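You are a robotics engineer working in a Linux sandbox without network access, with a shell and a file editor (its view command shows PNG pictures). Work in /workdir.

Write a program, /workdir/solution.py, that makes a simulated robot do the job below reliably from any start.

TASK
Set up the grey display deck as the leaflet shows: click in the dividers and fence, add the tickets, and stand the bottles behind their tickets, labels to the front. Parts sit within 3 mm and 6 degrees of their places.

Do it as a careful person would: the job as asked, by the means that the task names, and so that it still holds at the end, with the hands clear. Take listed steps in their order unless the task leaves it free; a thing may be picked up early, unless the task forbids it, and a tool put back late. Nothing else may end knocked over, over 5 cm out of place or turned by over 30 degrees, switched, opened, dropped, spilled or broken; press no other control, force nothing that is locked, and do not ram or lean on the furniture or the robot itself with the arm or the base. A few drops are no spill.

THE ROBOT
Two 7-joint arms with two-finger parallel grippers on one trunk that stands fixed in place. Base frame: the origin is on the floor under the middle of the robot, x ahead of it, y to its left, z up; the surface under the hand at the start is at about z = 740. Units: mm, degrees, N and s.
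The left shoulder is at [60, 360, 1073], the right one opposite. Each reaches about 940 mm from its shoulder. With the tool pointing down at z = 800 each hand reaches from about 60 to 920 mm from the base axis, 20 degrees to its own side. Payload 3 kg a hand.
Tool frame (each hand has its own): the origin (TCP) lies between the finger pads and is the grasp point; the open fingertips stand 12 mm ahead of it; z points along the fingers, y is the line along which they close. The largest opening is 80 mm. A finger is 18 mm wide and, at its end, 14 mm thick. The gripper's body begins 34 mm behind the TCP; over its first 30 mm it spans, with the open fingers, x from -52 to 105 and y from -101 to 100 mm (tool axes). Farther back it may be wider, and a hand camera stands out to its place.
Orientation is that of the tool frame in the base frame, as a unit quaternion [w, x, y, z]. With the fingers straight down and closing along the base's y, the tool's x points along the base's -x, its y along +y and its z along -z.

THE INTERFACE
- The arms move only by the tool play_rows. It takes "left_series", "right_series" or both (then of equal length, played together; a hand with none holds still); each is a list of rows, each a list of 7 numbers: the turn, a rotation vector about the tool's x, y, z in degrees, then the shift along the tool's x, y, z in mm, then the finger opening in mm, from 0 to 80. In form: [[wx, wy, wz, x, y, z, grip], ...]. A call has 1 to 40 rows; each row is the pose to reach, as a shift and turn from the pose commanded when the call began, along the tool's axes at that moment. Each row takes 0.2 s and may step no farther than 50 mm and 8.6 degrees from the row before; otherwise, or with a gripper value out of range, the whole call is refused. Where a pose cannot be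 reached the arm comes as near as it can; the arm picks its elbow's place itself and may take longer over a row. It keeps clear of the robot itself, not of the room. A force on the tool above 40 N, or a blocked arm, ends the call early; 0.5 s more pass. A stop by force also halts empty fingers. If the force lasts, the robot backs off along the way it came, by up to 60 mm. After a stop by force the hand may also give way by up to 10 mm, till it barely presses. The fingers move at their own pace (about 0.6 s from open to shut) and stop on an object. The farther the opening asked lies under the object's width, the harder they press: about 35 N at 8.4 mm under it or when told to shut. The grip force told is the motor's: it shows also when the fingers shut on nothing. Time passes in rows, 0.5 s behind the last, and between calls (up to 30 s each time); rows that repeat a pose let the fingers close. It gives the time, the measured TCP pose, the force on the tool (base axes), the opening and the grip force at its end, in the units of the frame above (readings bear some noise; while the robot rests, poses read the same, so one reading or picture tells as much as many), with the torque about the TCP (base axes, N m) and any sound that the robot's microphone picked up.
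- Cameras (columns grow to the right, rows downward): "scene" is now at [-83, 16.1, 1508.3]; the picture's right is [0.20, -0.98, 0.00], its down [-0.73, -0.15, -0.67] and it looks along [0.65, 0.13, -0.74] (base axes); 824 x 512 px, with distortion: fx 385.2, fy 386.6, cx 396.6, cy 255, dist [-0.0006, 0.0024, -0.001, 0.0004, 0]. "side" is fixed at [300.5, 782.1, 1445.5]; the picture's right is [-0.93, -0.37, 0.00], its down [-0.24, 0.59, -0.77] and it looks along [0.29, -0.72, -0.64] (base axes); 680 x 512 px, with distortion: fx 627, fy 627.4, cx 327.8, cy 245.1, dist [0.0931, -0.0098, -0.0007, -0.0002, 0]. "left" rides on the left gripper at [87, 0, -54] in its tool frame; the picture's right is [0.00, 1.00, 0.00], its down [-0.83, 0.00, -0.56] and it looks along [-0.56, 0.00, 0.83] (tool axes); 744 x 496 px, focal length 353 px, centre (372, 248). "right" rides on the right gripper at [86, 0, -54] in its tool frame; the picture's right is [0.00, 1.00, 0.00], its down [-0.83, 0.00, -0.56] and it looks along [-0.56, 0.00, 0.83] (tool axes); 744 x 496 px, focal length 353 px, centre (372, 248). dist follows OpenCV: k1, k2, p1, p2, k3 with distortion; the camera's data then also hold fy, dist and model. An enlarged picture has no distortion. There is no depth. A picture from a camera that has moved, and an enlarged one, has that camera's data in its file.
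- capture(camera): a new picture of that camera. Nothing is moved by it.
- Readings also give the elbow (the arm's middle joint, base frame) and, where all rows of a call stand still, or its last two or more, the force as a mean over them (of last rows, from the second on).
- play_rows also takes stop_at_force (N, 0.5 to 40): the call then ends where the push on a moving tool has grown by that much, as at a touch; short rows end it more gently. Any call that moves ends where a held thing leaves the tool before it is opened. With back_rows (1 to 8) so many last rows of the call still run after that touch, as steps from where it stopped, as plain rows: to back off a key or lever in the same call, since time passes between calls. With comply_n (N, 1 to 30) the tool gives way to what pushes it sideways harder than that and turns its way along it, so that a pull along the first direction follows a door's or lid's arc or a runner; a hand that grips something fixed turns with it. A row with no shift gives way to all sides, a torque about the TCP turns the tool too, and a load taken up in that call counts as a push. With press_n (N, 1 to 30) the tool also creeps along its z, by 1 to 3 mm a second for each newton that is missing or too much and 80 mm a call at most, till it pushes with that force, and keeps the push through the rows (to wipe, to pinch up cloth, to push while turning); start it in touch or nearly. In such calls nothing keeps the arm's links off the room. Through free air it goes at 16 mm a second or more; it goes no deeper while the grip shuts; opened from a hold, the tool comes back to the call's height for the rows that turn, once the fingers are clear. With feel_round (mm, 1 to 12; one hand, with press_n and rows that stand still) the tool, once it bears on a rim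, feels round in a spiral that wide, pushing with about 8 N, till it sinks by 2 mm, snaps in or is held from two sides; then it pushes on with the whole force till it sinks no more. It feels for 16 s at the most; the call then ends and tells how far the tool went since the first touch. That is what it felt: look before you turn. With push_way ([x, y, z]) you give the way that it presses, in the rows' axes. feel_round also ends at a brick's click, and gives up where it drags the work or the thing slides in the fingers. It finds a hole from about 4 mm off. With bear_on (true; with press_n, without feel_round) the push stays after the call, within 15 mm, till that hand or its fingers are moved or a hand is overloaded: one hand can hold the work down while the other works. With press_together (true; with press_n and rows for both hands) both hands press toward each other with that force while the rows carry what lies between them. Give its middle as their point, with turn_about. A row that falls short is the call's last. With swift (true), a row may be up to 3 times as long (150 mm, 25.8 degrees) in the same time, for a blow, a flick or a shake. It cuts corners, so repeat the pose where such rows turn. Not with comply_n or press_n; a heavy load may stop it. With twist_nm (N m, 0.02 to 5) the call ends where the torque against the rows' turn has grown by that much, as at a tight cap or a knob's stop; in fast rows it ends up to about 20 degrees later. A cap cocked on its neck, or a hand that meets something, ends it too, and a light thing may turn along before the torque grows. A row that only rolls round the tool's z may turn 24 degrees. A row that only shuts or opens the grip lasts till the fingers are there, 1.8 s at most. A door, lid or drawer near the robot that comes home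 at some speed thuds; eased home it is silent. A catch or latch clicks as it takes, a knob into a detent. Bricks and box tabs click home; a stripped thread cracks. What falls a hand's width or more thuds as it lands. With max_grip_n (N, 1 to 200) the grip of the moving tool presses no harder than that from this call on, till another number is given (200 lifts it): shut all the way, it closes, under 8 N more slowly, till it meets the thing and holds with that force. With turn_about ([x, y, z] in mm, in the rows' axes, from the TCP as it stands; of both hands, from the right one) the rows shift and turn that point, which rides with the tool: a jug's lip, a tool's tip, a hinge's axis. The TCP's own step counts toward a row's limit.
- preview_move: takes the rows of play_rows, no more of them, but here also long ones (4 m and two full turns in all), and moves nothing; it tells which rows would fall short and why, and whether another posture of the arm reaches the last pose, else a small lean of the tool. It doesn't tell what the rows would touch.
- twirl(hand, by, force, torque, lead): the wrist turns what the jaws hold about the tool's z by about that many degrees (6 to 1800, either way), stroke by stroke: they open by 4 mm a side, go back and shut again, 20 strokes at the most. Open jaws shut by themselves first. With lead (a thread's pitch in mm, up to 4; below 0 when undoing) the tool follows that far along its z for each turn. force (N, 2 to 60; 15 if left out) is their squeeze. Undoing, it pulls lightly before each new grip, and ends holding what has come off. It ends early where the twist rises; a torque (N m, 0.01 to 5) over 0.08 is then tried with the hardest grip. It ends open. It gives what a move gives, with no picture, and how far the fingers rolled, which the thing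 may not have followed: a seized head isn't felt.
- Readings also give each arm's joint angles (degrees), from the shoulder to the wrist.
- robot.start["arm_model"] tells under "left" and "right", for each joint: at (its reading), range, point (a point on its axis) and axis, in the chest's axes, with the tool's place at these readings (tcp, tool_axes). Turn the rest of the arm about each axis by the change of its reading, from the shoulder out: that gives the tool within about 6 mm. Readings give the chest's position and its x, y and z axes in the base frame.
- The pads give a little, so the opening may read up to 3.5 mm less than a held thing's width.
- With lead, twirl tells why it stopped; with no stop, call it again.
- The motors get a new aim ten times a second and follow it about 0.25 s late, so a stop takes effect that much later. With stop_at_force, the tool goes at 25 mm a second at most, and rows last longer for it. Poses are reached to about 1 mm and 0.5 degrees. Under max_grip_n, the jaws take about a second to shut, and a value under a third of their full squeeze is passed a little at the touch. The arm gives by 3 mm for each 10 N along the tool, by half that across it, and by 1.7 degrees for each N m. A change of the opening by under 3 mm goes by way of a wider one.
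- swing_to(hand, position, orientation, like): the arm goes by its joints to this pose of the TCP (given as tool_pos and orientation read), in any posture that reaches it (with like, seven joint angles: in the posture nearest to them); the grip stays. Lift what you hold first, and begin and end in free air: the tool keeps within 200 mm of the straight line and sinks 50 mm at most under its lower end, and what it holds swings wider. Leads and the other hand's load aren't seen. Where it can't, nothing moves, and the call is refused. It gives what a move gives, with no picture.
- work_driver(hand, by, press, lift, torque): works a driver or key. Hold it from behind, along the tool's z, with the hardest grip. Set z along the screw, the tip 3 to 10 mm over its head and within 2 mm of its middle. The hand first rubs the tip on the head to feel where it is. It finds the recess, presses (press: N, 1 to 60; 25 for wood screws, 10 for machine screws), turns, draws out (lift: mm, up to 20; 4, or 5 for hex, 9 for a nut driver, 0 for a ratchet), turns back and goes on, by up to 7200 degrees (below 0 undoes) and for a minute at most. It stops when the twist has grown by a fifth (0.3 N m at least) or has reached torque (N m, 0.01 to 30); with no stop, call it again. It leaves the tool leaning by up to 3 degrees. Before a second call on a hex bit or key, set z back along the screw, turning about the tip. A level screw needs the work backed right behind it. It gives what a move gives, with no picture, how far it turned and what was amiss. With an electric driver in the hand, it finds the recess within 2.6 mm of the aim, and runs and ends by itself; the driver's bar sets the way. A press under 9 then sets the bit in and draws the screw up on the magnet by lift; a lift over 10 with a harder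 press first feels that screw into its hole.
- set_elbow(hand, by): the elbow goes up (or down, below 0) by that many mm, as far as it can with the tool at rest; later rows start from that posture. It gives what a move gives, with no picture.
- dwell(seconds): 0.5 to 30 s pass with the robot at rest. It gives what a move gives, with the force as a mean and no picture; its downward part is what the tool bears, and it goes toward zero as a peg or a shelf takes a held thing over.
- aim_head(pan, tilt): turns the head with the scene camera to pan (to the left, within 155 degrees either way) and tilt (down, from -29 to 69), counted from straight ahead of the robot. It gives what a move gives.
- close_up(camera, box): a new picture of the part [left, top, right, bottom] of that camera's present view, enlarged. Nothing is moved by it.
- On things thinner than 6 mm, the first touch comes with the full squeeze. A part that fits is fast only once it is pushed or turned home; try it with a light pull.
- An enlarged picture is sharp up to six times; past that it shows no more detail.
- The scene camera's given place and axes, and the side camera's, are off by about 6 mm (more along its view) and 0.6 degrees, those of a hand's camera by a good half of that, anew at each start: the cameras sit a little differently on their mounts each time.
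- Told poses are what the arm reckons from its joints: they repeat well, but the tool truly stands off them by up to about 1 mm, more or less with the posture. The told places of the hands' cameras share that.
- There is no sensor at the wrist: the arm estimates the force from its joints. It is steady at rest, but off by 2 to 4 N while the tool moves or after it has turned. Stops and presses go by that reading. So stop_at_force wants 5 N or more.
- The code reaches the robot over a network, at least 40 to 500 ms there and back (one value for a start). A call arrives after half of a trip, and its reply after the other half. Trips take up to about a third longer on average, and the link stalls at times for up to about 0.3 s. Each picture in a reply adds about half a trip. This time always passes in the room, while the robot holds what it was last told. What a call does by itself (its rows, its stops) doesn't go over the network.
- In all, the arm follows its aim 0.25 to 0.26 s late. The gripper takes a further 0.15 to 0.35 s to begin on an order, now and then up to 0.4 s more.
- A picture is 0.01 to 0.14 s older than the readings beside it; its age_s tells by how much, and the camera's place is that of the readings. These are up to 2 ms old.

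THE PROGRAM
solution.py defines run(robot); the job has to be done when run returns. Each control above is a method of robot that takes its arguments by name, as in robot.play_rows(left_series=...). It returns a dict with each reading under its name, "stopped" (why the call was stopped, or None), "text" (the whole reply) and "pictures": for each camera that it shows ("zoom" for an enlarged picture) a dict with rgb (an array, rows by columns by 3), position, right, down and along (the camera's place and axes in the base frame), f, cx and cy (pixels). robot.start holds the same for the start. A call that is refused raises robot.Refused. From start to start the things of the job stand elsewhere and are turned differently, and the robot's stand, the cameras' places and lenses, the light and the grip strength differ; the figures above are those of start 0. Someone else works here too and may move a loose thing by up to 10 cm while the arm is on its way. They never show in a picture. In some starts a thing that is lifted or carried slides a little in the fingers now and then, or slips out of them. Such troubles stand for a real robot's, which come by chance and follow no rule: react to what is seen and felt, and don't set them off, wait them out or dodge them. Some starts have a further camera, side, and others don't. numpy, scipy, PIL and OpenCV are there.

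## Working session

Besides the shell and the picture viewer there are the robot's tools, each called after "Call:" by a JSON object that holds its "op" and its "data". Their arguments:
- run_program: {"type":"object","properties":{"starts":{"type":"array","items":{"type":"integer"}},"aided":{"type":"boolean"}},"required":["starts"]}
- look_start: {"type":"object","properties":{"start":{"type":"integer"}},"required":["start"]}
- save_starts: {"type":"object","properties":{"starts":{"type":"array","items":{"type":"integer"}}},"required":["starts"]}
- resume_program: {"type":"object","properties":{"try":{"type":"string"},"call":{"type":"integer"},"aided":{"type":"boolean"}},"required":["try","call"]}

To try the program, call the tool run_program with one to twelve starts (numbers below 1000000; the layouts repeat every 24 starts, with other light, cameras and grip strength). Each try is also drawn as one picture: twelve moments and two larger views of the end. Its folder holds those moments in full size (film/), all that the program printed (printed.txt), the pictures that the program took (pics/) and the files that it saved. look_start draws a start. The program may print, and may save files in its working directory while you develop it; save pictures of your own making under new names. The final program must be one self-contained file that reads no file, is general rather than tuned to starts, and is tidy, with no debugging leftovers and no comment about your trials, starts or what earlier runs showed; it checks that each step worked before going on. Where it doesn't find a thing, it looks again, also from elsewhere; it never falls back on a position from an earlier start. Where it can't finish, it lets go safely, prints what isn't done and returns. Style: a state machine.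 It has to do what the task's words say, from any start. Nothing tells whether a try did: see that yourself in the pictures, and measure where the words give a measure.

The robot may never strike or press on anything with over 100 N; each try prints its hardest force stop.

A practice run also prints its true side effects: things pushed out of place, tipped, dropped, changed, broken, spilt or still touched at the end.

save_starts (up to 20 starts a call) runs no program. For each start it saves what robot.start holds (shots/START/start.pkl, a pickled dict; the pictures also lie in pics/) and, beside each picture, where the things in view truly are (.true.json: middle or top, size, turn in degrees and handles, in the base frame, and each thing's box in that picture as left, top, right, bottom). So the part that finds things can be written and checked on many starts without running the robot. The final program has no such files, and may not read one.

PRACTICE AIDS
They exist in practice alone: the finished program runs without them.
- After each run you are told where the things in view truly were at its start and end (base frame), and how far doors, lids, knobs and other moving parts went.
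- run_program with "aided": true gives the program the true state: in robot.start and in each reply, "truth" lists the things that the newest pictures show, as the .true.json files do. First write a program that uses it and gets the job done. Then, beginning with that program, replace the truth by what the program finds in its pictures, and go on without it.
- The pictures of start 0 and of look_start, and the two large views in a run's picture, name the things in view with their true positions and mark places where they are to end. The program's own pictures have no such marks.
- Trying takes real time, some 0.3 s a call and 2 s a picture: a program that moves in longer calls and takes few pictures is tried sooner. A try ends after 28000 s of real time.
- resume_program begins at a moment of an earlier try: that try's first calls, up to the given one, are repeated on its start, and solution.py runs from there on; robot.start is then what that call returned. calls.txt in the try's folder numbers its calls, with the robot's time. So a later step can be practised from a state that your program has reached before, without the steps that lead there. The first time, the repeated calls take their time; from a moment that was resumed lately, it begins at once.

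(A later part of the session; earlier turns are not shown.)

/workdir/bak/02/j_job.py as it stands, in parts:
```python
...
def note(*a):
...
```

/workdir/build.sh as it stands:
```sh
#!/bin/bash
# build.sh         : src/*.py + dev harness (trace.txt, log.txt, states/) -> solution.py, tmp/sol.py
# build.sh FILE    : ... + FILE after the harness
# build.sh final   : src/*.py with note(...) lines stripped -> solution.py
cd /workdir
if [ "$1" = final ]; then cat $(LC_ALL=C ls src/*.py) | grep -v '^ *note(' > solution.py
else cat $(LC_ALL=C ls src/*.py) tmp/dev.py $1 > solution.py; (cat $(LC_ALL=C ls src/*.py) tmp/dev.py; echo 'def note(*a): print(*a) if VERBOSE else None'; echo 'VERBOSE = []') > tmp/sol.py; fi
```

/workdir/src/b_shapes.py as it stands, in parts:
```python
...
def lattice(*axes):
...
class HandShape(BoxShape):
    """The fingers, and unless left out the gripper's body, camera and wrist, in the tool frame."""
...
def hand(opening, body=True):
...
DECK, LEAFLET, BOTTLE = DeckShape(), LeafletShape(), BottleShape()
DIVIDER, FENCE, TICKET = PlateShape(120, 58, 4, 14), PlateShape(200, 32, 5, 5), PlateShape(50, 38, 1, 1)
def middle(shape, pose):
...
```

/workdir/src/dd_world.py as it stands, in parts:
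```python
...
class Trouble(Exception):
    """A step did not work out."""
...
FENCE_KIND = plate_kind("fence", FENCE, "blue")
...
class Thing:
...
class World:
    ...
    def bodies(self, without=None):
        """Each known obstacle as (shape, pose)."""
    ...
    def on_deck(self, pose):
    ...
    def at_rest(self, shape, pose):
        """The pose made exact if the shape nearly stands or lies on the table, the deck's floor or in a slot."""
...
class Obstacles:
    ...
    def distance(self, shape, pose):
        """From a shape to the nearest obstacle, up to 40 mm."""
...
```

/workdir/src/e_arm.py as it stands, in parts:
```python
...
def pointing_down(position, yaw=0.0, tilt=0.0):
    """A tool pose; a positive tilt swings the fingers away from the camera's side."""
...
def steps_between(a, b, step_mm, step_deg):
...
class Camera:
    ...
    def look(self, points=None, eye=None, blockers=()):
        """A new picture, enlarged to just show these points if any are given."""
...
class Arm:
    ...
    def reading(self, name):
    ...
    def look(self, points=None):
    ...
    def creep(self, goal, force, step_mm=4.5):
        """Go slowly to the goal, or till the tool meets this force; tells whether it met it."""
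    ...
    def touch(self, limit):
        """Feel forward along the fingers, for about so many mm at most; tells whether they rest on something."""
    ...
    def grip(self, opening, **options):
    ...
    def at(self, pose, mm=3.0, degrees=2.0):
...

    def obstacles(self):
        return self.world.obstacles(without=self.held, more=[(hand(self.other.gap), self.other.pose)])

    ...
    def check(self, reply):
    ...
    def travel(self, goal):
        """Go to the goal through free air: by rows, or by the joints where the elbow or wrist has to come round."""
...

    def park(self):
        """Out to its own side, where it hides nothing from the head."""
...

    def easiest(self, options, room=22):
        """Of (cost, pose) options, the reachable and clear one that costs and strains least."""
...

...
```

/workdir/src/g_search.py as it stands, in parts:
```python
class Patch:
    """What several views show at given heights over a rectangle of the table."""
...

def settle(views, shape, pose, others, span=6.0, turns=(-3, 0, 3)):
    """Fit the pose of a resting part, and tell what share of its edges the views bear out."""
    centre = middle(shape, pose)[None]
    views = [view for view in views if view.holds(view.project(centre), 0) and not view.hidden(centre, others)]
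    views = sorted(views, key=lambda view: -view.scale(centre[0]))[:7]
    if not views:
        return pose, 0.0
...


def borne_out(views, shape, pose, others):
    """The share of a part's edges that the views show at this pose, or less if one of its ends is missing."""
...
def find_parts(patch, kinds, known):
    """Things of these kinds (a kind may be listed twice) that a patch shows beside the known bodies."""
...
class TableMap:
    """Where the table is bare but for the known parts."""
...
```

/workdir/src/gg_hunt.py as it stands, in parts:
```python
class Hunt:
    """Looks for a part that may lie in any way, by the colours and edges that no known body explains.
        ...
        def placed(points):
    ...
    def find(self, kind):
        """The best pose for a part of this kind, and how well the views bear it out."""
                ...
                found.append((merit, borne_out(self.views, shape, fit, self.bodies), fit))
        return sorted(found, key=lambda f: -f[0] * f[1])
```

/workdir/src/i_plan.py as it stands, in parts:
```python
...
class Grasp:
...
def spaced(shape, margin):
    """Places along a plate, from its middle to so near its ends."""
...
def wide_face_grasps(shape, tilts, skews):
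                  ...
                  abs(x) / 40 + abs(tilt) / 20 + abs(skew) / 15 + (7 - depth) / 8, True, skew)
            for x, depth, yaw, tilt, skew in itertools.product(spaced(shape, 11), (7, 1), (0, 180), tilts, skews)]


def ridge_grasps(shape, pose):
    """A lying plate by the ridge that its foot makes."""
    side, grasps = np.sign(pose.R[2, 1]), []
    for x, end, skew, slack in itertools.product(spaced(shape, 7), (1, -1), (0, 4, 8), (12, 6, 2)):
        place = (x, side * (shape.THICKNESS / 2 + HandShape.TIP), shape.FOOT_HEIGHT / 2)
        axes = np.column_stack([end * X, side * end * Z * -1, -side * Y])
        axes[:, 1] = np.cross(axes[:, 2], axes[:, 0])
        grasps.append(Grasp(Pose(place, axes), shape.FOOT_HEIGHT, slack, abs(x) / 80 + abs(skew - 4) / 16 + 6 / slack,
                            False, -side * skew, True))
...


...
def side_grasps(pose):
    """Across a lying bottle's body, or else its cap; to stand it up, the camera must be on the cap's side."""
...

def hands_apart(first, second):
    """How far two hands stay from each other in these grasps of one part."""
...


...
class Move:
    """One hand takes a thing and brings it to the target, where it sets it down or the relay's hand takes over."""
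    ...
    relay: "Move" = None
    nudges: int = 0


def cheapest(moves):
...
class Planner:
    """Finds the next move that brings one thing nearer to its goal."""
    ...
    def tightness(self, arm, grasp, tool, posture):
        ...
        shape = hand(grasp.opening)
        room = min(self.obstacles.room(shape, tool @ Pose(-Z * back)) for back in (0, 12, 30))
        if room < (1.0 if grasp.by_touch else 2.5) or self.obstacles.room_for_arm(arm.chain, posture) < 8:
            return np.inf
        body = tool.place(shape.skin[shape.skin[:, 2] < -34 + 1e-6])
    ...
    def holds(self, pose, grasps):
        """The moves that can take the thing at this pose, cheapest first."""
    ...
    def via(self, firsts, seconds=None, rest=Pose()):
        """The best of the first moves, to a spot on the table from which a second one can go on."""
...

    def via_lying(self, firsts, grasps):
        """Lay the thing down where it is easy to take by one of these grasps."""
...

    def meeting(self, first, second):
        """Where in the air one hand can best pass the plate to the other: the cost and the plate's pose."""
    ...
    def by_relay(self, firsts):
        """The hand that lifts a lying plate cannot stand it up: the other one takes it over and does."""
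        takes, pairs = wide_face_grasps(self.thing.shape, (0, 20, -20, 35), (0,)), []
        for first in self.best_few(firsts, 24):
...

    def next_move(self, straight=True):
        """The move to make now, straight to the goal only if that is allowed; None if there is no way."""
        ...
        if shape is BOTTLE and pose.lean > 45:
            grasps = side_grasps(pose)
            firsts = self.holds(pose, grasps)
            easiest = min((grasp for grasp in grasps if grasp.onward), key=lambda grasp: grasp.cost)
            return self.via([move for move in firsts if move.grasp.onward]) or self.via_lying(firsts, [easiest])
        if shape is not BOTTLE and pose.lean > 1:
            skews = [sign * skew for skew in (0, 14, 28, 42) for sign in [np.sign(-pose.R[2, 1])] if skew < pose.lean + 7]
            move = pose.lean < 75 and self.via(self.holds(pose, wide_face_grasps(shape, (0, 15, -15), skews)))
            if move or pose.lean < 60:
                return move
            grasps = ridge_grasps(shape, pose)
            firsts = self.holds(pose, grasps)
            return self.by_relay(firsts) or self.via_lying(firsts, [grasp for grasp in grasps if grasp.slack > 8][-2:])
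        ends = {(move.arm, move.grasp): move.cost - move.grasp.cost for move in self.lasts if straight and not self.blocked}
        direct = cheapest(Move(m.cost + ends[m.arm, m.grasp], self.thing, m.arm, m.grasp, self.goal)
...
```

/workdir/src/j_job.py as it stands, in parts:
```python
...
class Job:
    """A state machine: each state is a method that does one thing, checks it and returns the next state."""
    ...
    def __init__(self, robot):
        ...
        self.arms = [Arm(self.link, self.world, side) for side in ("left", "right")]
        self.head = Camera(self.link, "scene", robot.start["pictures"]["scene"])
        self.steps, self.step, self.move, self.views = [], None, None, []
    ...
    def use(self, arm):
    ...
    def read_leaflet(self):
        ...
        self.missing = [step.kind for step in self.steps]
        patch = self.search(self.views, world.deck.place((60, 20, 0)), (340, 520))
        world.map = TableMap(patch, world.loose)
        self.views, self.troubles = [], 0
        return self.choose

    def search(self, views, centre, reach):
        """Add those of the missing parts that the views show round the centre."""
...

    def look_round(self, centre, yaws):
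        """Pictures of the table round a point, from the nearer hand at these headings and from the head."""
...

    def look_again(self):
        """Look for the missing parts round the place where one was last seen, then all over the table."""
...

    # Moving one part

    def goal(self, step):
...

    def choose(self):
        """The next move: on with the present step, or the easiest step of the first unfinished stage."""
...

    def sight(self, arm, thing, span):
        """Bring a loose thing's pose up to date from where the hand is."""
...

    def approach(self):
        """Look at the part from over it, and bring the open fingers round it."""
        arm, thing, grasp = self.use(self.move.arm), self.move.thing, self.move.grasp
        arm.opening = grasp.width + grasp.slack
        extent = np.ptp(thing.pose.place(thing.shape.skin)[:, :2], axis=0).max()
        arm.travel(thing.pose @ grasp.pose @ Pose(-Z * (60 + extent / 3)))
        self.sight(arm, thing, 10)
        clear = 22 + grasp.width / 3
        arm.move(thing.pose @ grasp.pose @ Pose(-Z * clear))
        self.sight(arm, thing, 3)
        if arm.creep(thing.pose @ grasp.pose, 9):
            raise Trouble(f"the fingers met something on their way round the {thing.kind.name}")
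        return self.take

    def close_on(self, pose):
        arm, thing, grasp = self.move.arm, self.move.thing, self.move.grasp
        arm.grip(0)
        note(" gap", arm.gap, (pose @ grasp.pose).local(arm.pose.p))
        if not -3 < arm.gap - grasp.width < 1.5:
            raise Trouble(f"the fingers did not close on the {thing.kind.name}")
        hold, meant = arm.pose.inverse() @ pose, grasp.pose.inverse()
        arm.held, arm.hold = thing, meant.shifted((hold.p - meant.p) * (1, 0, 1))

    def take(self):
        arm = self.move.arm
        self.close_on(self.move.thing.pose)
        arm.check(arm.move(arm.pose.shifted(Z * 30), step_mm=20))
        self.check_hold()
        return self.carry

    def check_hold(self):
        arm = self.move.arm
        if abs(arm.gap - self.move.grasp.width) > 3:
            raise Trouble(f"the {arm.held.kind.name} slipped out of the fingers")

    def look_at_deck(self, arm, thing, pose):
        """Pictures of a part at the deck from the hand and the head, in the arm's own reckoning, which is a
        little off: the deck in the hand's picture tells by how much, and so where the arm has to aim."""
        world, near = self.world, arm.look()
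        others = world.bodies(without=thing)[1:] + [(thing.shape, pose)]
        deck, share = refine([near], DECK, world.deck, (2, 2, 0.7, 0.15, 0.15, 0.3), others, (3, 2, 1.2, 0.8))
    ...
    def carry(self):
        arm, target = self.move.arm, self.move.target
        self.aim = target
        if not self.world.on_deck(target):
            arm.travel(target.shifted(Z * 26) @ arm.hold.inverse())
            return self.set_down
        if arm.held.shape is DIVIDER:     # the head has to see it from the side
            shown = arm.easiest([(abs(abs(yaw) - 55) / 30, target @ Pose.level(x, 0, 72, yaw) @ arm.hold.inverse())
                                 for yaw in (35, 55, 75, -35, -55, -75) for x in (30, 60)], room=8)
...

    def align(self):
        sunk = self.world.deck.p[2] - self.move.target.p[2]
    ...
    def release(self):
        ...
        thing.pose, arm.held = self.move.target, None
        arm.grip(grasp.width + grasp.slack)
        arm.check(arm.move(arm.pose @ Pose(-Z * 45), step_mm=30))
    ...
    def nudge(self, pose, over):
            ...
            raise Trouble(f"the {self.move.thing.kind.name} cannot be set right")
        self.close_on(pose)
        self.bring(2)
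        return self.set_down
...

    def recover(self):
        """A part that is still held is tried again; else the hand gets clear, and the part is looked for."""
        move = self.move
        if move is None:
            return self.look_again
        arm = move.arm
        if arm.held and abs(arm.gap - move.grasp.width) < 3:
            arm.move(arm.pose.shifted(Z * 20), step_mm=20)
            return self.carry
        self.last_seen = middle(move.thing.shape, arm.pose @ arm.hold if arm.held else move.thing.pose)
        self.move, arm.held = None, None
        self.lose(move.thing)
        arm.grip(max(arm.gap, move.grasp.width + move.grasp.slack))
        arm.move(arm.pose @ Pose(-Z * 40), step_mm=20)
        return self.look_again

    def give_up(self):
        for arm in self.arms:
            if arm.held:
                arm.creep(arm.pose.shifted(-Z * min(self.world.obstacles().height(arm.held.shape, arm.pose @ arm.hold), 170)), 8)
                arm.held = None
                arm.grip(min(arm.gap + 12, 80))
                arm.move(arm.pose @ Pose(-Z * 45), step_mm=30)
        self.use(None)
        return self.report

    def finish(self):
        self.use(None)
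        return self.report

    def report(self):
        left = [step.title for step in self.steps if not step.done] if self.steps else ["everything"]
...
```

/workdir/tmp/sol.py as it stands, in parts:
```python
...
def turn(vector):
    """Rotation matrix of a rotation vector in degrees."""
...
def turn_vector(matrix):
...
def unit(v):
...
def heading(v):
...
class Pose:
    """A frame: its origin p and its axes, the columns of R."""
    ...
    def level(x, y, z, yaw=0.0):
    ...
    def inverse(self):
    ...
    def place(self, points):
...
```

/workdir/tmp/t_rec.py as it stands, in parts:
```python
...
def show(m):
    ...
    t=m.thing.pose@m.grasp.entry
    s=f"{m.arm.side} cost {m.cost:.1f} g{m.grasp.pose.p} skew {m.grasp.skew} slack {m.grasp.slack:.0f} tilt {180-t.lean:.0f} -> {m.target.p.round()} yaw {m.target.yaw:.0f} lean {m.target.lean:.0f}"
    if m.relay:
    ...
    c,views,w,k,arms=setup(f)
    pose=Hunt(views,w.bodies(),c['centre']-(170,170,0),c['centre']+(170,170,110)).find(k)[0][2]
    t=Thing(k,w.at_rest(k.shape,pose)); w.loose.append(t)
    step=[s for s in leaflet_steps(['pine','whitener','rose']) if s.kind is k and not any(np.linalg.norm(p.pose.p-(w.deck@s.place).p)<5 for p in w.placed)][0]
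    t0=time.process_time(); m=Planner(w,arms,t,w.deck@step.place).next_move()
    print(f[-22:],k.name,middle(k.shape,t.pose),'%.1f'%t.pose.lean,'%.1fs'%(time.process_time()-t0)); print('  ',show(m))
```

View /workdir/tmp/m1.png

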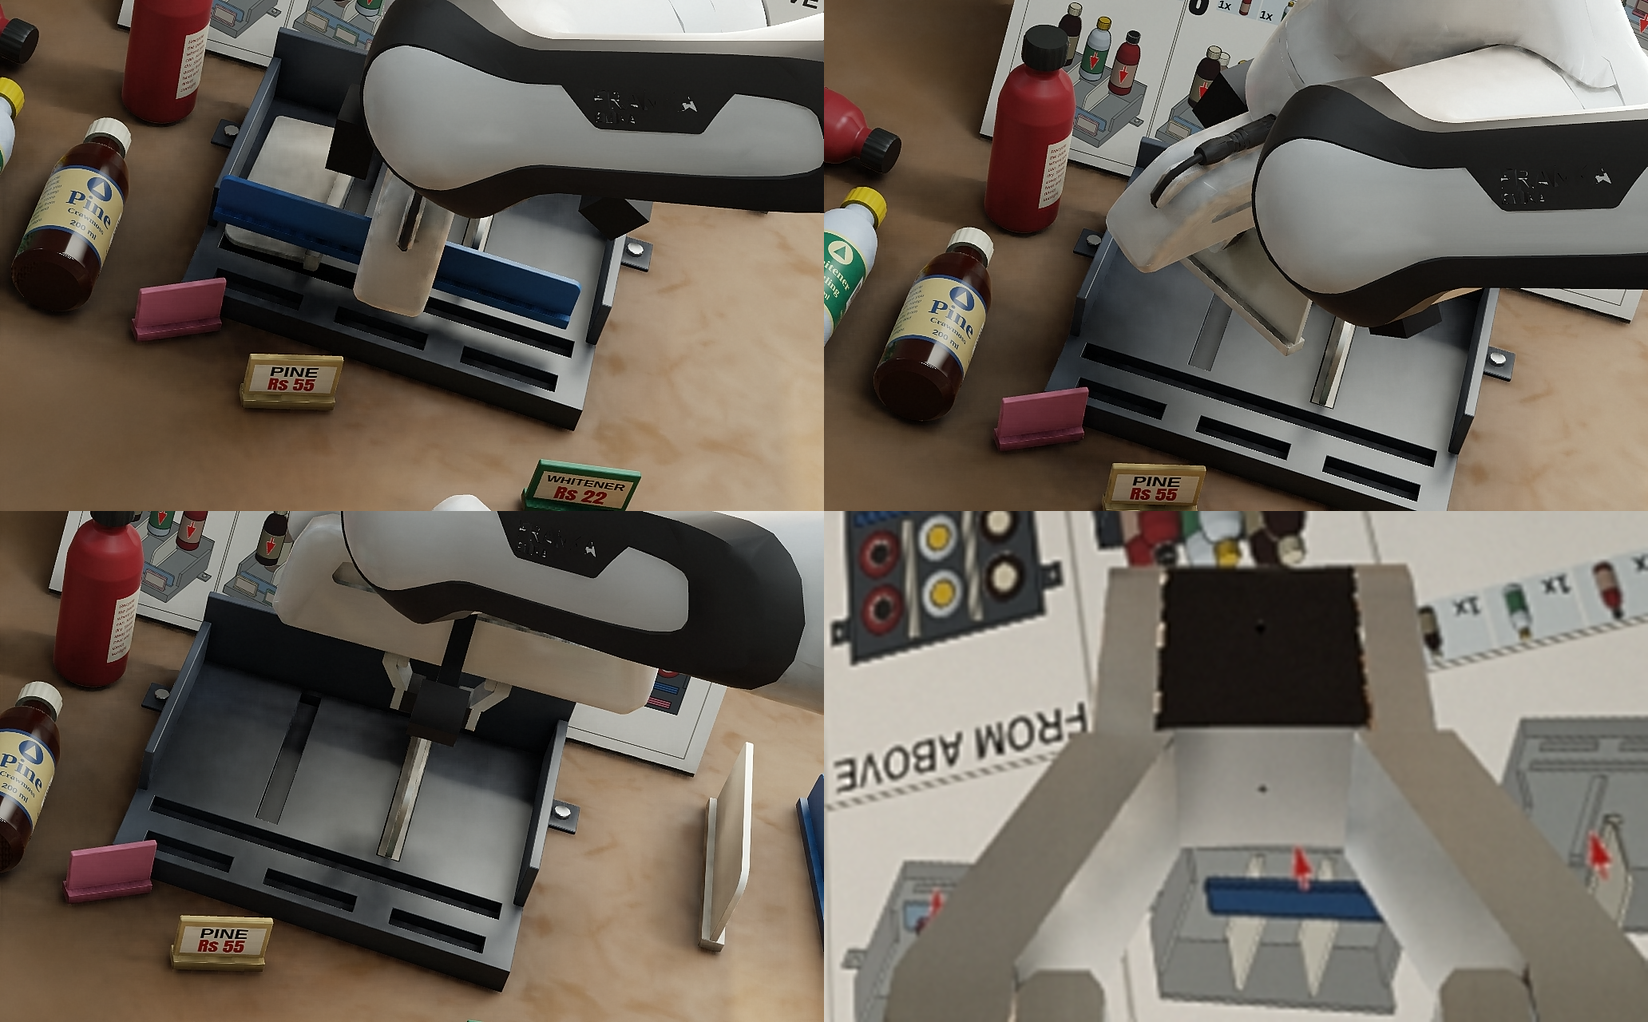

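```bash
cd /workdir && python3 - <<'E'
def sub(path,old,new,count=1):
    s=open(path).read(); assert old in s,(path,old); open(path,'w').write(s.replace(old,new,count))
def cut(path,start,end,new):
    s=open(path).read(); i=s.index(start); j=s.index(end,i); open(path,'w').write(s[:i]+new+s[j:])
p='src/i_plan.py'
sub(p,'spaced(shape, 11)','spaced(shape, 8)')
sub(p,'spaced(shape, 7), (1, -1)','spaced(shape, 4), (1, -1)')
sub(p,'''        axes = np.column_stack([end * X, side * end * Z * -1, -side * Y])
        axes[:, 1] = np.cross(axes[:, 2], axes[:, 0])
''','''        axes = np.column_stack([end * X, side * end * Z, -side * Y])
''')
sub(p,'(0, 20, -20, 35), (0,))','(0, -18, -35, 30), (0,))')
sub(p,'''        room = min(self.obstacles.room(shape, tool @ Pose(-Z * back)) for back in (0, 12, 30))
''','''        room = min(self.obstacles.room(shape, tool @ Pose(-Z * back)) for back in (0, 12, 30))
        room = min(room, self.obstacles.room(hand(grasp.width, body=False), tool))
''')
sub(p,'''            skews = [sign * skew for skew in (0, 14, 28, 42) for sign in [np.sign(-pose.R[2, 1])] if skew < pose.lean + 7]
''','''            skews = [-np.sign(pose.R[2, 1]) * skew for skew in (0, 14, 28, 42) if skew < pose.lean + 7]
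''')
sub(p,'''            if move or pose.lean < 60:
                return move
''','''            if move or abs(pose.lean - 90) > 30:
                return move or None
''')
sub(p,'''    def next_move(self, straight=True):''','''    def shove(self):
        """For a thing that cannot be grasped: drag it, under the shut fingertips, to where it has more room."""
        shape, pose = self.thing.shape, self.thing.pose
        skin = pose.place(shape.skin)
        walls = self.obstacles.points[self.obstacles.points[:, 2] > skin[:, 2].min() + 3]
        if shape is BOTTLE:
            spots = [z * Z + BOTTLE.RADIUS * turn(Z * heading(pose.R[2])) @ X for z in (25, 55, 85)]
        else:
            spots = [(x, np.sign(pose.R[2, 1]) * shape.THICKNESS / 2, 21) for x in spaced(shape, 12)]
        grasps = [Grasp(pose.inverse() @ pointing_down(spot + Z * HandShape.TIP, yaw), 0, 0,
                        np.linalg.norm(spot - middle(shape, pose)) / 40, False, by_touch=True)
                  for spot in pose.place(spots) for yaw in heading(pose.R[:, 2]) + np.arange(0, 360, 45)]
        moves, options = self.holds(pose.shifted(Z * 3), grasps)[:24], []
        for way in [turn(Z * angle) @ X for angle in self.world.deck.yaw + np.arange(0, 360, 22.5)]:
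            lengths = np.arange(0, 71, 5)
            gaps = [shape.distance(pose.shifted(way * length).local(walls)).min() for length in lengths]
            free = np.minimum.accumulate(gaps) > min(gaps[0], 2) - 1.5
            options += [(length / 12 - min(gap, 26) / 2, way * length)
                        for length, gap in zip(lengths[free], np.array(gaps)[free]) if length > 10]
        best = None
        for cost, shift in sorted(options, key=lambda option: option[0])[:30]:
            for move in moves:
                if best is None or cost + move.cost < best.cost:
                    tools = [(pose @ move.grasp.pose).shifted(Z * 3 + share * shift) for share in (0.25, 0.5, 0.75, 1)]
                    if min(self.obstacles.room(hand(0), tool) for tool in tools) > 2:
                        best = Move(cost + move.cost, self.thing, move.arm, move.grasp, pose.shifted(shift))
        return best

    def next_move(self, straight=True):''')
h='src/gg_hunt.py'
sub(h,'''        return sorted(found, key=lambda f: -f[0] * f[1])
''','''        return max(found, key=lambda f: f[0] * f[1])
''')
j='src/j_job.py'
sub(j,'''        self.head = Camera(''','''        self.arms[0].other, self.arms[1].other = self.arms[::-1]
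        self.head = Camera(''')
sub(j,'''        patch = self.search(self.views, world.deck.place((60, 20, 0)), (340, 520))
        world.map = TableMap(patch, world.loose)
''','''        centre, reach = world.deck.place((60, 20, 0))[:2], (340, 520)
        patch = Patch(self.views, world.table, centre - reach, centre + reach, world.bodies())
        for thing in find_parts(patch, self.missing, world.bodies()):
            self.found(thing)
        world.map = TableMap(patch, world.loose)
''')
cut(j,'    def search(self, views, centre, reach):','    def look_round','''    def found(self, thing):
        self.missing.remove(thing.kind)
        self.world.loose.append(thing)

    def loosen(self, thing):
        """A part that was in its place has to be put there again."""
        for step in self.steps:
            if step.thing is thing and step.done:
                step.done = False
                self.world.placed.remove(thing)
                self.world.loose.append(thing)

    def lose(self, thing):
        self.loosen(thing)
        self.world.loose.remove(thing)
        self.missing.append(thing.kind)

''')
cut(j,'    def look_again(self):','    # Moving one part','''    def hunt(self, views, centre):
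        """Add those of the missing parts that the views show round the centre."""
        world = self.world
        for kind in list(self.missing):
            others = world.bodies()
            merit, share, pose = Hunt(views, others, centre - (180, 180, 0), centre + (180, 180, 130)).find(kind)
            note("  hunt", kind.name, "%.2f %.2f" % (merit, share), middle(kind.shape, pose), TRUE(Thing(kind, pose), pose))
            if share > 0.45 and merit > (0.45 if kind.shape is BOTTLE else 0.2):
                self.found(Thing(kind, *face(views, kind.shape, world.at_rest(kind.shape, pose), others)))

    def check_parts(self, views, centre):
        """See that the parts round the centre are still where they were."""
        world = self.world
        for thing in world.loose + world.placed:
            others = world.bodies(without=thing)
            if np.abs(thing.pose.p - centre).max() < 170 and len(showing(views, thing.shape, thing.pose, others)) > 1:
                pose, share = settle(views, thing.shape, thing.pose, others, 3)
                note("  still", thing.kind.name, "%.2f" % share, (thing.pose.inverse() @ pose).six())
                if share < 0.4:
                    self.lose(thing)
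                elif steps_between(thing.pose, pose, 2.2, 4) > 1 and (thing in world.loose or thing.shape is BOTTLE):
                    self.loosen(thing)
                    thing.pose = pose

    def look_again(self):
        """Look round the place of a mishap, and for parts that are still missing all over the table."""
        world = self.world
        centres = list(world.deck.place(lattice((-130, 150), (0, 300, -300), [-DECK.HEIGHT])))
        if self.last_seen is not None:
            centres.append(np.array([*self.last_seen[:2], world.table]))
            centres.sort(key=lambda centre: np.linalg.norm(centre - self.last_seen))
        for centre in centres:
            views = self.look_round(centre, np.array([-90, 0, 90]) + 25 * (self.troubles % 3 - 1))
            self.hunt(views, centre)
            known = len(world.bodies())
            self.check_parts(views, centre)
            if len(world.bodies()) < known:
                self.hunt(views, centre)
            if not self.missing:
                self.last_seen = None
                return self.choose
        raise Trouble(f"the {self.missing[0].name} is nowhere to be seen")

''')
cut(j,'    def choose(self):','    def sight(self','''    def planners(self, step, thing):
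        goals = [self.goal(step)] + [self.goal(step) @ HALF_TURN] * (step.kind is FENCE_KIND)
        return [Planner(self.world, self.arms, thing, goal) for goal in goals]

    def choose(self):
        """The next move: clear the deck of strays, go on with the present step, or take the easiest next one."""
        world, left = self.world, [step for step in self.steps if not step.done]
        if self.missing or self.last_seen is not None:
            return self.look_again
        if not left:
            return self.finish
        due = [step for step in left if step.stage == left[0].stage]
        due = [self.step] if self.step in due else due
        pairs = [(step, thing) for step in due for thing in ([step.thing] if step.thing in world.loose else world.loose)
                 if thing.kind is step.kind]
        strays = [(next(step for step in due + left if step.kind is thing.kind), thing)
                  for thing in world.loose if world.off_deck(thing) < 4]
        options = [(move.cost - 4 * (world.off_deck(thing) < 40), step, move) for step, thing in strays or pairs
                   for planner in self.planners(step, thing) for move in [planner.next_move(step in due)] if move]
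        options = options or [(move.cost, step, move) for step, thing in strays or pairs if thing.pose.lean > 20
                              for move in [self.planners(step, thing)[0].shove()] if move]
        if not options:
            thing = (strays or pairs)[self.troubles % len(strays or pairs)][1]
            self.last_seen = middle(thing.shape, thing.pose)
            self.lose(thing)
            raise Trouble(f"there is no way to take the {thing.kind.name}")
        _, step, self.move = min(options, key=lambda option: option[0])
        if step in due:
            self.step, step.thing = step, self.move.thing
        m = self.move
        note("==", step.title, m.arm.side, "cost %.1f" % m.cost, "grasp", m.grasp.pose.p, m.grasp.width, "skew", m.grasp.skew, "tilt %.0f" % (180 - (m.thing.pose @ m.grasp.entry).lean), "to", m.target.p, "%.0f" % m.target.yaw, "relay" * bool(m.relay))
        return self.approach

''')
cut(j,'    def approach(self):','    def take(self):','''    def approach(self):
        """Look at the part from over it, and bring the open fingers round it."""
        arm, thing, grasp = self.use(self.move.arm), self.move.thing, self.move.grasp
        arm.opening = grasp.opening
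        extent = np.ptp(thing.pose.place(thing.shape.skin)[:, :2], axis=0).max()
        arm.travel(thing.pose @ grasp.entry @ Pose(-Z * (60 + extent / 3)))
        self.sight(arm, thing, 10)
        arm.move(thing.pose @ grasp.entry @ Pose(-Z * (22 + grasp.width / 3)))
        self.sight(arm, thing, 3)
        entry = thing.pose @ grasp.entry
        if not grasp.by_touch:
            if arm.creep(entry, 9):
                raise Trouble(f"the fingers met something on their way round the {thing.kind.name}")
            return self.take
        arm.creep(entry @ Pose(-Z * 4), 9)
        touched, deeper = arm.touch(9), entry.local(arm.pose.p)[2]
        note(" touched", touched, "%.1f" % deeper, arm.reading("force"))
        if not touched or deeper < -6:
            raise Trouble(f"the fingertips did not come to rest on the {thing.kind.name}")
        thing.pose = thing.pose.shifted(entry.R[:, 2] * deeper)
        return self.take if grasp.width else self.drag

    def drag(self):
        arm, thing, target = self.move.arm, self.move.thing, self.move.target
        shift = (target.p - thing.pose.p) * (1, 1, 0)
        count = int(np.linalg.norm(shift) / 3) + 1
        rows = [Pose(shift @ arm.pose.R * (i + 1) / count) for i in range(count)]
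        reply = arm.play(rows, press_n=8, stop_at_force=15)
        note(" dragged", shift, reply["stopped"], arm.reading("force"))
        arm.move(arm.pose.shifted(Z * 40), step_mm=20)
        self.last_seen, self.move = middle(thing.shape, target), None
        self.troubles += 1
        self.lose(thing)
        return self.look_again if self.troubles <= self.PATIENCE else self.give_up

    def close_on(self, pose):
        arm, thing, grasp = self.move.arm, self.move.thing, self.move.grasp
        arm.grip(0)
        note(" gap", arm.gap, (pose @ grasp.entry).local(arm.pose.p))
        if not -3 < arm.gap - grasp.width < 1.5 + abs(grasp.skew) / 3:
            raise Trouble(f"the fingers did not close on the {thing.kind.name}")
        offset = (arm.pose.inverse() @ pose).p - grasp.entry.inverse().p
        arm.held, arm.hold = thing, grasp.pose.inverse().shifted(offset * (1, 0, 1))

''')
sub(j,'''        self.aim = target
        if not self.world.on_deck(target):
''','''        self.aim = target
        if self.move.relay:
            arm.travel(target @ arm.hold.inverse())
            return self.hand_over
        if not self.world.on_deck(target):
''')
sub(j,'''    def align(self):''','''    def hand_over(self):
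        """The other hand takes the plate by its faces; then the first one lets go and makes way."""
        giver, relay, thing = self.move.arm, self.move.relay, self.move.thing
        thing.pose, relay.arm.opening = giver.pose @ giver.hold, relay.grasp.opening
        relay.arm.travel(thing.pose @ relay.grasp.pose @ Pose(-Z * 55))
        self.check_hold()
        view, others = relay.arm.look(), [(hand(giver.gap), giver.pose)]
        pose = slide([view], thing.shape, thing.pose, 6, 1.5, range(-9, 10, 3), others, thing.pose.R.T)[0]
        pose = refine([view], thing.shape, pose, (3, 3, 0.5, 3, 0.5, 3), others)[0]
        shares = [borne_out([view], thing.shape, guess, others) for guess in (thing.pose, pose)]
        note(" passing", np.array(shares) * 100, (thing.pose.inverse() @ pose).six(), TRUE(thing, thing.pose), TRUE(thing, pose))
        if shares[1] > max(shares[0], 0.45):
            thing.pose = pose
        if relay.arm.creep(thing.pose @ relay.grasp.pose, 9) or not relay.arm.at(thing.pose @ relay.grasp.pose):
            raise Trouble(f"the {relay.arm.side} hand did not get round the {thing.kind.name}")
        self.close_on(relay, thing.pose)
        opening, giver.held, self.move = self.move.grasp.opening, None, relay
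        giver.grip(opening)
        giver.check(giver.move(giver.pose @ Pose(-Z * 60), step_mm=30))
        self.use(relay.arm)
        self.check_hold()
        return self.carry

    def align(self):''')
sub(j,'''    def close_on(self, pose):
        arm, thing, grasp = self.move.arm, self.move.thing, self.move.grasp
''','''    def close_on(self, move, pose):
        arm, thing, grasp = move.arm, move.thing, move.grasp
''')
sub(j,'self.close_on(self.move.thing.pose)','self.close_on(self.move, self.move.thing.pose)')
sub(j,'''        self.close_on(pose)
''','''        self.close_on(self.move, pose)
''')
sub(j,'arm.grip(grasp.width + grasp.slack)','arm.grip(grasp.opening)')
cut(j,'    def recover(self):','    def give_up','''    def recover(self):
        """A part that is still held is tried again or put aside; else the hands get clear, and it is looked for."""
        move = self.move
        if move is None:
            return self.look_again
        arm, thing = move.arm, move.thing
        if move.relay and arm.held and not arm.other.parked:
            arm.other.withdraw(move.relay.grasp.opening)
            arm.other.park()
        if arm.held and abs(arm.gap - move.grasp.width) < 3:
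            arm.move(arm.pose.shifted(Z * 20), step_mm=20)
            move.failures += 1
            return self.carry if move.failures < 2 else self.put_aside
        self.last_seen = middle(thing.shape, arm.pose @ arm.hold if arm.held else thing.pose)
        self.move = None
        self.lose(thing)
        arm.withdraw(move.grasp.opening)
        return self.look_again

    def put_aside(self):
        """Set the held part down on the table, to begin anew after a look at the deck."""
        move = self.move
        planner = self.planners(next(step for step in self.steps if step.kind is move.thing.kind), move.thing)[0]
        kept = [Move(0, move.thing, move.arm, move.grasp)]
        aside = planner.via(kept) or planner.via_lying(kept, [move.grasp])
        if aside is None:
            raise Trouble(f"there is no room to put the {move.thing.kind.name} down")
        self.move, self.last_seen = aside, move.target.p if self.world.on_deck(move.target) else aside.target.p
        return self.carry

''')
sub(p,'''    nudges: int = 0
''','''    nudges: int = 0
    failures: int = 0
''')
e='src/e_arm.py'
cut(e,'    def park(self):','    def easiest','''    def withdraw(self, opening):
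        """Open the fingers, and draw them back."""
        self.held = None
        self.grip(max(self.gap, opening))
        self.move(self.pose @ Pose(-Z * 45), step_mm=25)

    @property
    def parking(self):
        """Out to its own side, where it hides nothing from the head."""
        return pointing_down((370, 540 * self.sign, self.world.table + 370), -20 * self.sign)

    @property
    def parked(self):
        return self.at(self.parking, 10, 5)

    def park(self):
        if not self.parked:
            self.travel(self.parking)

''')
sub('src/dd_world.py','''    def obstacles(self''','''    def off_deck(self, thing):
        return DECK.distance(self.deck.local(thing.pose.place(thing.shape.skin))).min()

    def obstacles(self''')
g='src/g_search.py'
sub(g,'''def settle(views, shape, pose, others, span=6.0, turns=(-3, 0, 3)):
    """Fit the pose of a resting part, and tell what share of its edges the views bear out."""
    centre = middle(shape, pose)[None]
    views = [view for view in views if view.holds(view.project(centre), 0) and not view.hidden(centre, others)]
    views = sorted(views, key=lambda view: -view.scale(centre[0]))[:7]
''','''def showing(views, shape, pose, others):
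    """The views that show a part's middle, nearest first."""
    centre = middle(shape, pose)[None]
    views = [view for view in views if view.holds(view.project(centre), 0) and not view.hidden(centre, others)]
    return sorted(views, key=lambda view: -view.scale(centre[0]))


def settle(views, shape, pose, others, span=6.0, turns=(-3, 0, 3)):
    """Fit the pose of a resting part, and tell what share of its edges the views bear out."""
    views = showing(views, shape, pose, others)[:7] or views[:len(views) == 1]
''')
sub('tmp/t_rec.py','.find(k)[0][2]','.find(k)[2]')
sub('tmp/t_rec.py',"m=Planner(w,arms,t,w.deck@step.place).next_move()","pl=Planner(w,arms,t,w.deck@step.place); m=pl.next_move() or pl.shove()")
sub('tmp/t_rec.py',"{m.target.p.round()} yaw","{m.target.p.round()} by {(m.target.p-m.thing.pose.p).round()} yaw")
E
cat > tmp/exp_drop.py <<'E'


# practice only: let parts fall, to exercise the recovery. tmp/drops.txt: chance for plates, for bottles, last stage
CHANCES = [float(x) for x in open("/workdir/tmp/drops.txt").read().split()]
DROP = dict(rows=None, random=None, count=0)
plain_take, plain_play, plain_choose = Job.take, Arm.play, Job.choose


def take(self):
    DROP["random"] = DROP["random"] or np.random.default_rng(int(abs(self.world.deck.p.sum() * 1000)))
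    step, rng = self.step, DROP["random"]
    DROP["rows"] = None
    if step and step.failures < 1 and self.move.thing.pose.lean < 1 + 90 * (self.move.thing.shape is BOTTLE):
        if rng.random() < CHANCES[self.move.thing.shape is BOTTLE]:
            DROP["rows"], DROP["step"] = int(rng.integers(4, 36 if self.move.thing.shape is DIVIDER else 26)), step
    return plain_take(self)


def play(self, steps, **options):
    if self.held and DROP["rows"] is not None and not options and self.opening == 0:
        if DROP["rows"] < len(steps):
            i, DROP["rows"] = DROP["rows"], None
            DROP["step"].failures += 1
            rows = [[*map(float, turn_vector(s.R)), *map(float, s.p), 0.0 if k < i - 2 else self.gap + 9] for k, s in enumerate(steps[:i + 2])]
            self.link("play_rows", **{f"{self.side}_series": rows + [rows[-1]] * 3})
            note("DROP", self.held.kind.name, self.world.deck.local((self.pose @ self.hold).p))
            return dict(plain_play(self, [Pose()]), stopped="the held thing left the tool")
        DROP["rows"] -= len(steps)
    return plain_play(self, steps, **options)


def choose(self):
    left = [s for s in self.steps if not s.done]
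    return self.finish if left and left[0].stage > CHANCES[2] else plain_choose(self)


Job.take, Arm.play, Job.choose = take, play, choose
E
echo 7 > tmp/patience.txt; echo "1 0 2" > tmp/drops.txt; ./build.sh; cd tmp; python3 t_rec.py
```

```text
p/cases/014_start3.pkl divider [743.07  91.15 762.2 ] 94.6 2.2s
   left cost -10.9 g[  0.   -13.96  20.04] skew 0.0 slack 0 tilt 0 -> [759.  68. 765.] by [14.  6.  0.] yaw 3 lean 95
p/cases/016_start4.pkl divider [704.73  71.25 780.1 ] 26.3 3.9s
   left cost 6.5 g[ 0.  0. 51.] skew 28.0 slack 25 tilt 4 -> [ 479. -290.  740.] by [-224. -374.  -14.] yaw 96 lean 0
p/cases/018_start5.pkl whitener ticket [679.06 -44.08 744.49] 97.6 4.1s
   right cost 13.0 g[ 21. -14.   4.] skew 4.0 slack 12 tilt 4 -> [527.  83. 868.] by [-133.  131.  121.] yaw -60 lean 50
      relay apart 12 g[-17.   0.  31.] tilt 30 -> [498.  44. 740.]
      right z[ 0.56  0.32 -0.77] x[ 0.5  -0.87  0.  ] q[ 59.  29. -11. 129.  28. -18. -99.] [1.72]
      left z[-0.32 -0.76 -0.56] x[-0.76  0.56 -0.32] q[  1.  25.  12. 121.  57.  65. -73.] [1.05]
p/cases/018_start8.pkl divider [736.75 120.72 762.81] 94.6 6.4s
   left cost 10.3 g[56. 14.  4.] skew -4.0 slack 12 tilt 1 -> [548. 104. 857.] by [-188.   13.   92.] yaw -30 lean 35
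      relay apart 25 g[-15.   0.  51.] tilt 0 -> [483. 175. 740.]
      left z[-0.41 -0.71 -0.57] x[-0.87  0.5   0.  ] q[  1.  38.  14. 102.  47.  69. -45.] [0.68]
      right z[ 0.29  0.5  -0.82] x[-0.87  0.5   0.  ] q[ 19.  27.  30. 126.  31.  -5.  40.] [0.98]
```

```bash
cd /workdir && cat > tmp/ed.py <<'E'
import os
os.chdir('/workdir')
def sub(path,old,new,count=1):
    s=open(path).read(); assert old in s,(path,old); open(path,'w').write(s.replace(old,new,count))
def cut(path,start,end,new):
    s=open(path).read(); i=s.index(start); j=s.index(end,i); open(path,'w').write(s[:i]+new+s[j:])
E
cd tmp && python3 - <<'E'
from ed import *
p='src/i_plan.py'
cut(p,'    def shove(self):','    def next_move','''    def freedom(self, pose, rise=3.0):
        """How far the thing, a little raised, stays from the other bodies."""
        points = pose.place(self.thing.shape.skin) + Z * rise
        return min(shape.distance(at.local(points)).min() for shape, at in self.world.bodies(without=self.thing))

    def shifts(self):
        """Free level shifts of the thing, best first: short ones to where it lies flat with room for the fingers."""
        shape, pose = self.thing.shape, self.thing.pose
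        long, rest = (2, lying(shape, pose)) if shape is BOTTLE else (0, lying(shape, pose))
        flat = Pose.level(0, 0, 0, heading(pose.R[:, long]) - heading(rest.R[:, long])) @ rest
        flat = flat.shifted([*(pose.p - flat.p)[:2], max(pose.place(shape.skin)[:, 2].min(), self.world.table)])
        grasps = [grasp for grasp in lying_grasps(shape, flat) if grasp.cost < 1.3][::3]
        inside, options = self.world.deck.place((150, 0, 0)), []
        for angle in self.world.deck.yaw + np.arange(0, 360, 30):
            for shift in np.outer(np.arange(6, 73, 6), turn(Z * angle) @ X):
                if self.freedom(pose.shifted(shift)) < min(self.freedom(pose), 2) - 1.2:
                    break
                there = flat.shifted(shift)
                room = max(self.obstacles.room(hand(grasp.opening), there @ grasp.entry) for grasp in grasps)
                outward = np.linalg.norm(there.p - inside) - np.linalg.norm(flat.p - inside)
                gain = 6 + 1.5 * min(room, 6) if room > 1.5 and self.freedom(there) > 1 else outward / 8
                options.append((np.linalg.norm(shift) / 15 - gain, shift))
        return sorted(options, key=lambda option: option[0])

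    def shove(self):
        """For a thing that cannot be grasped: drag it under the shut fingertips."""
        shape, pose = self.thing.shape, self.thing.pose
        if shape is BOTTLE:
            spots = [z * Z + BOTTLE.RADIUS * unit(pose.R[2] * (1, 1, 0)) for z in (25, 55, 85)]
        else:
            spots = [(x, np.sign(pose.R[2, 1]) * shape.THICKNESS / 2, 24) for x in spaced(shape, 12)]
        grasps = [Grasp(pose.inverse() @ pointing_down(spot + Z * HandShape.TIP, yaw), 0, 0,
                        np.linalg.norm(spot - middle(shape, pose)) / 30, False, by_touch=True)
                  for spot in pose.place(spots) for yaw in self.world.deck.yaw + np.arange(0, 360, 45)]
        moves, best = self.holds(pose.shifted(Z * 3), grasps)[:24], None
        for (cost, shift), move in itertools.product(self.shifts()[:30], moves):
            if best is None or cost + move.cost < best.cost:
                tools = [(pose @ move.grasp.pose).shifted(Z * 3 + share * shift) for share in (0.25, 0.5, 0.75, 1)]
                if min(self.obstacles.room(hand(0), tool) for tool in tools) > 2:
                    best = Move(cost + move.cost, self.thing, move.arm, move.grasp, pose.shifted(shift))
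        return best

''')
sub(p,'''        long, rest = (2, lying(shape, pose)) if shape is BOTTLE else (0, lying(shape, pose))
''','''        long, rest = 2 if shape is BOTTLE else 0, lying(shape, pose)
''')
sub(p,'''def hands_apart''','''def lying_grasps(shape, pose):
    return side_grasps(pose) if shape is BOTTLE else ridge_grasps(shape, pose)


def lying(shape, pose):
    """The way for a shape to lie on a level with the same side up as in this pose."""
    if shape is BOTTLE:
        return shape.rests[1] @ Pose(R=turn(-Z * heading(pose.R[2])))
    return shape.rests[1 if pose.R[2, 1] > 0 else 2]


def hands_apart''')
cut(p,'    def via_lying','    def meeting','''    def via_lying(self, firsts):
        """Lay the thing down where it is easy to take."""
        shape, pose = self.thing.shape, self.thing.pose
        grasps = [grasp for grasp in lying_grasps(shape, pose) if grasp.onward or shape is not BOTTLE]
        easiest = min(grasps, key=lambda grasp: grasp.cost)
        return self.via(firsts, [Move(self.DETOUR, self.thing, arm, easiest) for arm in self.arms], lying(shape, pose))

''')
sub(p,'''            grasps = side_grasps(pose)
            firsts = self.holds(pose, grasps)
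            easiest = min((grasp for grasp in grasps if grasp.onward), key=lambda grasp: grasp.cost)
            return self.via([move for move in firsts if move.grasp.onward]) or self.via_lying(firsts, [easiest])
''','''            firsts = self.holds(pose, side_grasps(pose))
            return self.via([move for move in firsts if move.grasp.onward]) or self.via_lying(firsts)
''')
sub(p,'''            grasps = ridge_grasps(shape, pose)
            firsts = self.holds(pose, grasps)
            return self.by_relay(firsts) or self.via_lying(firsts, [grasp for grasp in grasps if grasp.slack > 8][-2:])
''','''            firsts = self.holds(pose, ridge_grasps(shape, pose))
            return self.by_relay(firsts) or self.via_lying(firsts)
''')
sub('src/j_job.py','planner.via_lying(kept, [move.grasp])','planner.via_lying(kept)')
E
cd ..; ./build.sh; cd tmp; python3 t_rec.py cases/014_start3.pkl; python3 t_plan2.py 0 2>&1 | tail -5 | cut -c1-200; cd ..; ./build.sh tmp/exp_drop.py
```

```text
cases/014_start3.pkl divider [743.07  91.15 762.2 ] 94.6 3.1s
   left cost -13.4 g[ -0.   -13.96  23.04] skew 0.0 slack 0 tilt 0 -> [745.  74. 765.] by [-0. 12.  0.] yaw 3 lean 95
    return self._map_async(func, iterable, mapstar, chunksize).get()
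           ~~~~~~~~~~~~~~~~~~~~~~~~~~~~~~~~~~~~~~~~~~~~~~~~~~~~~~~^^
    raise self._value
TypeError: Planner.__init__() missing 1 required positional argument: 'goal'
```

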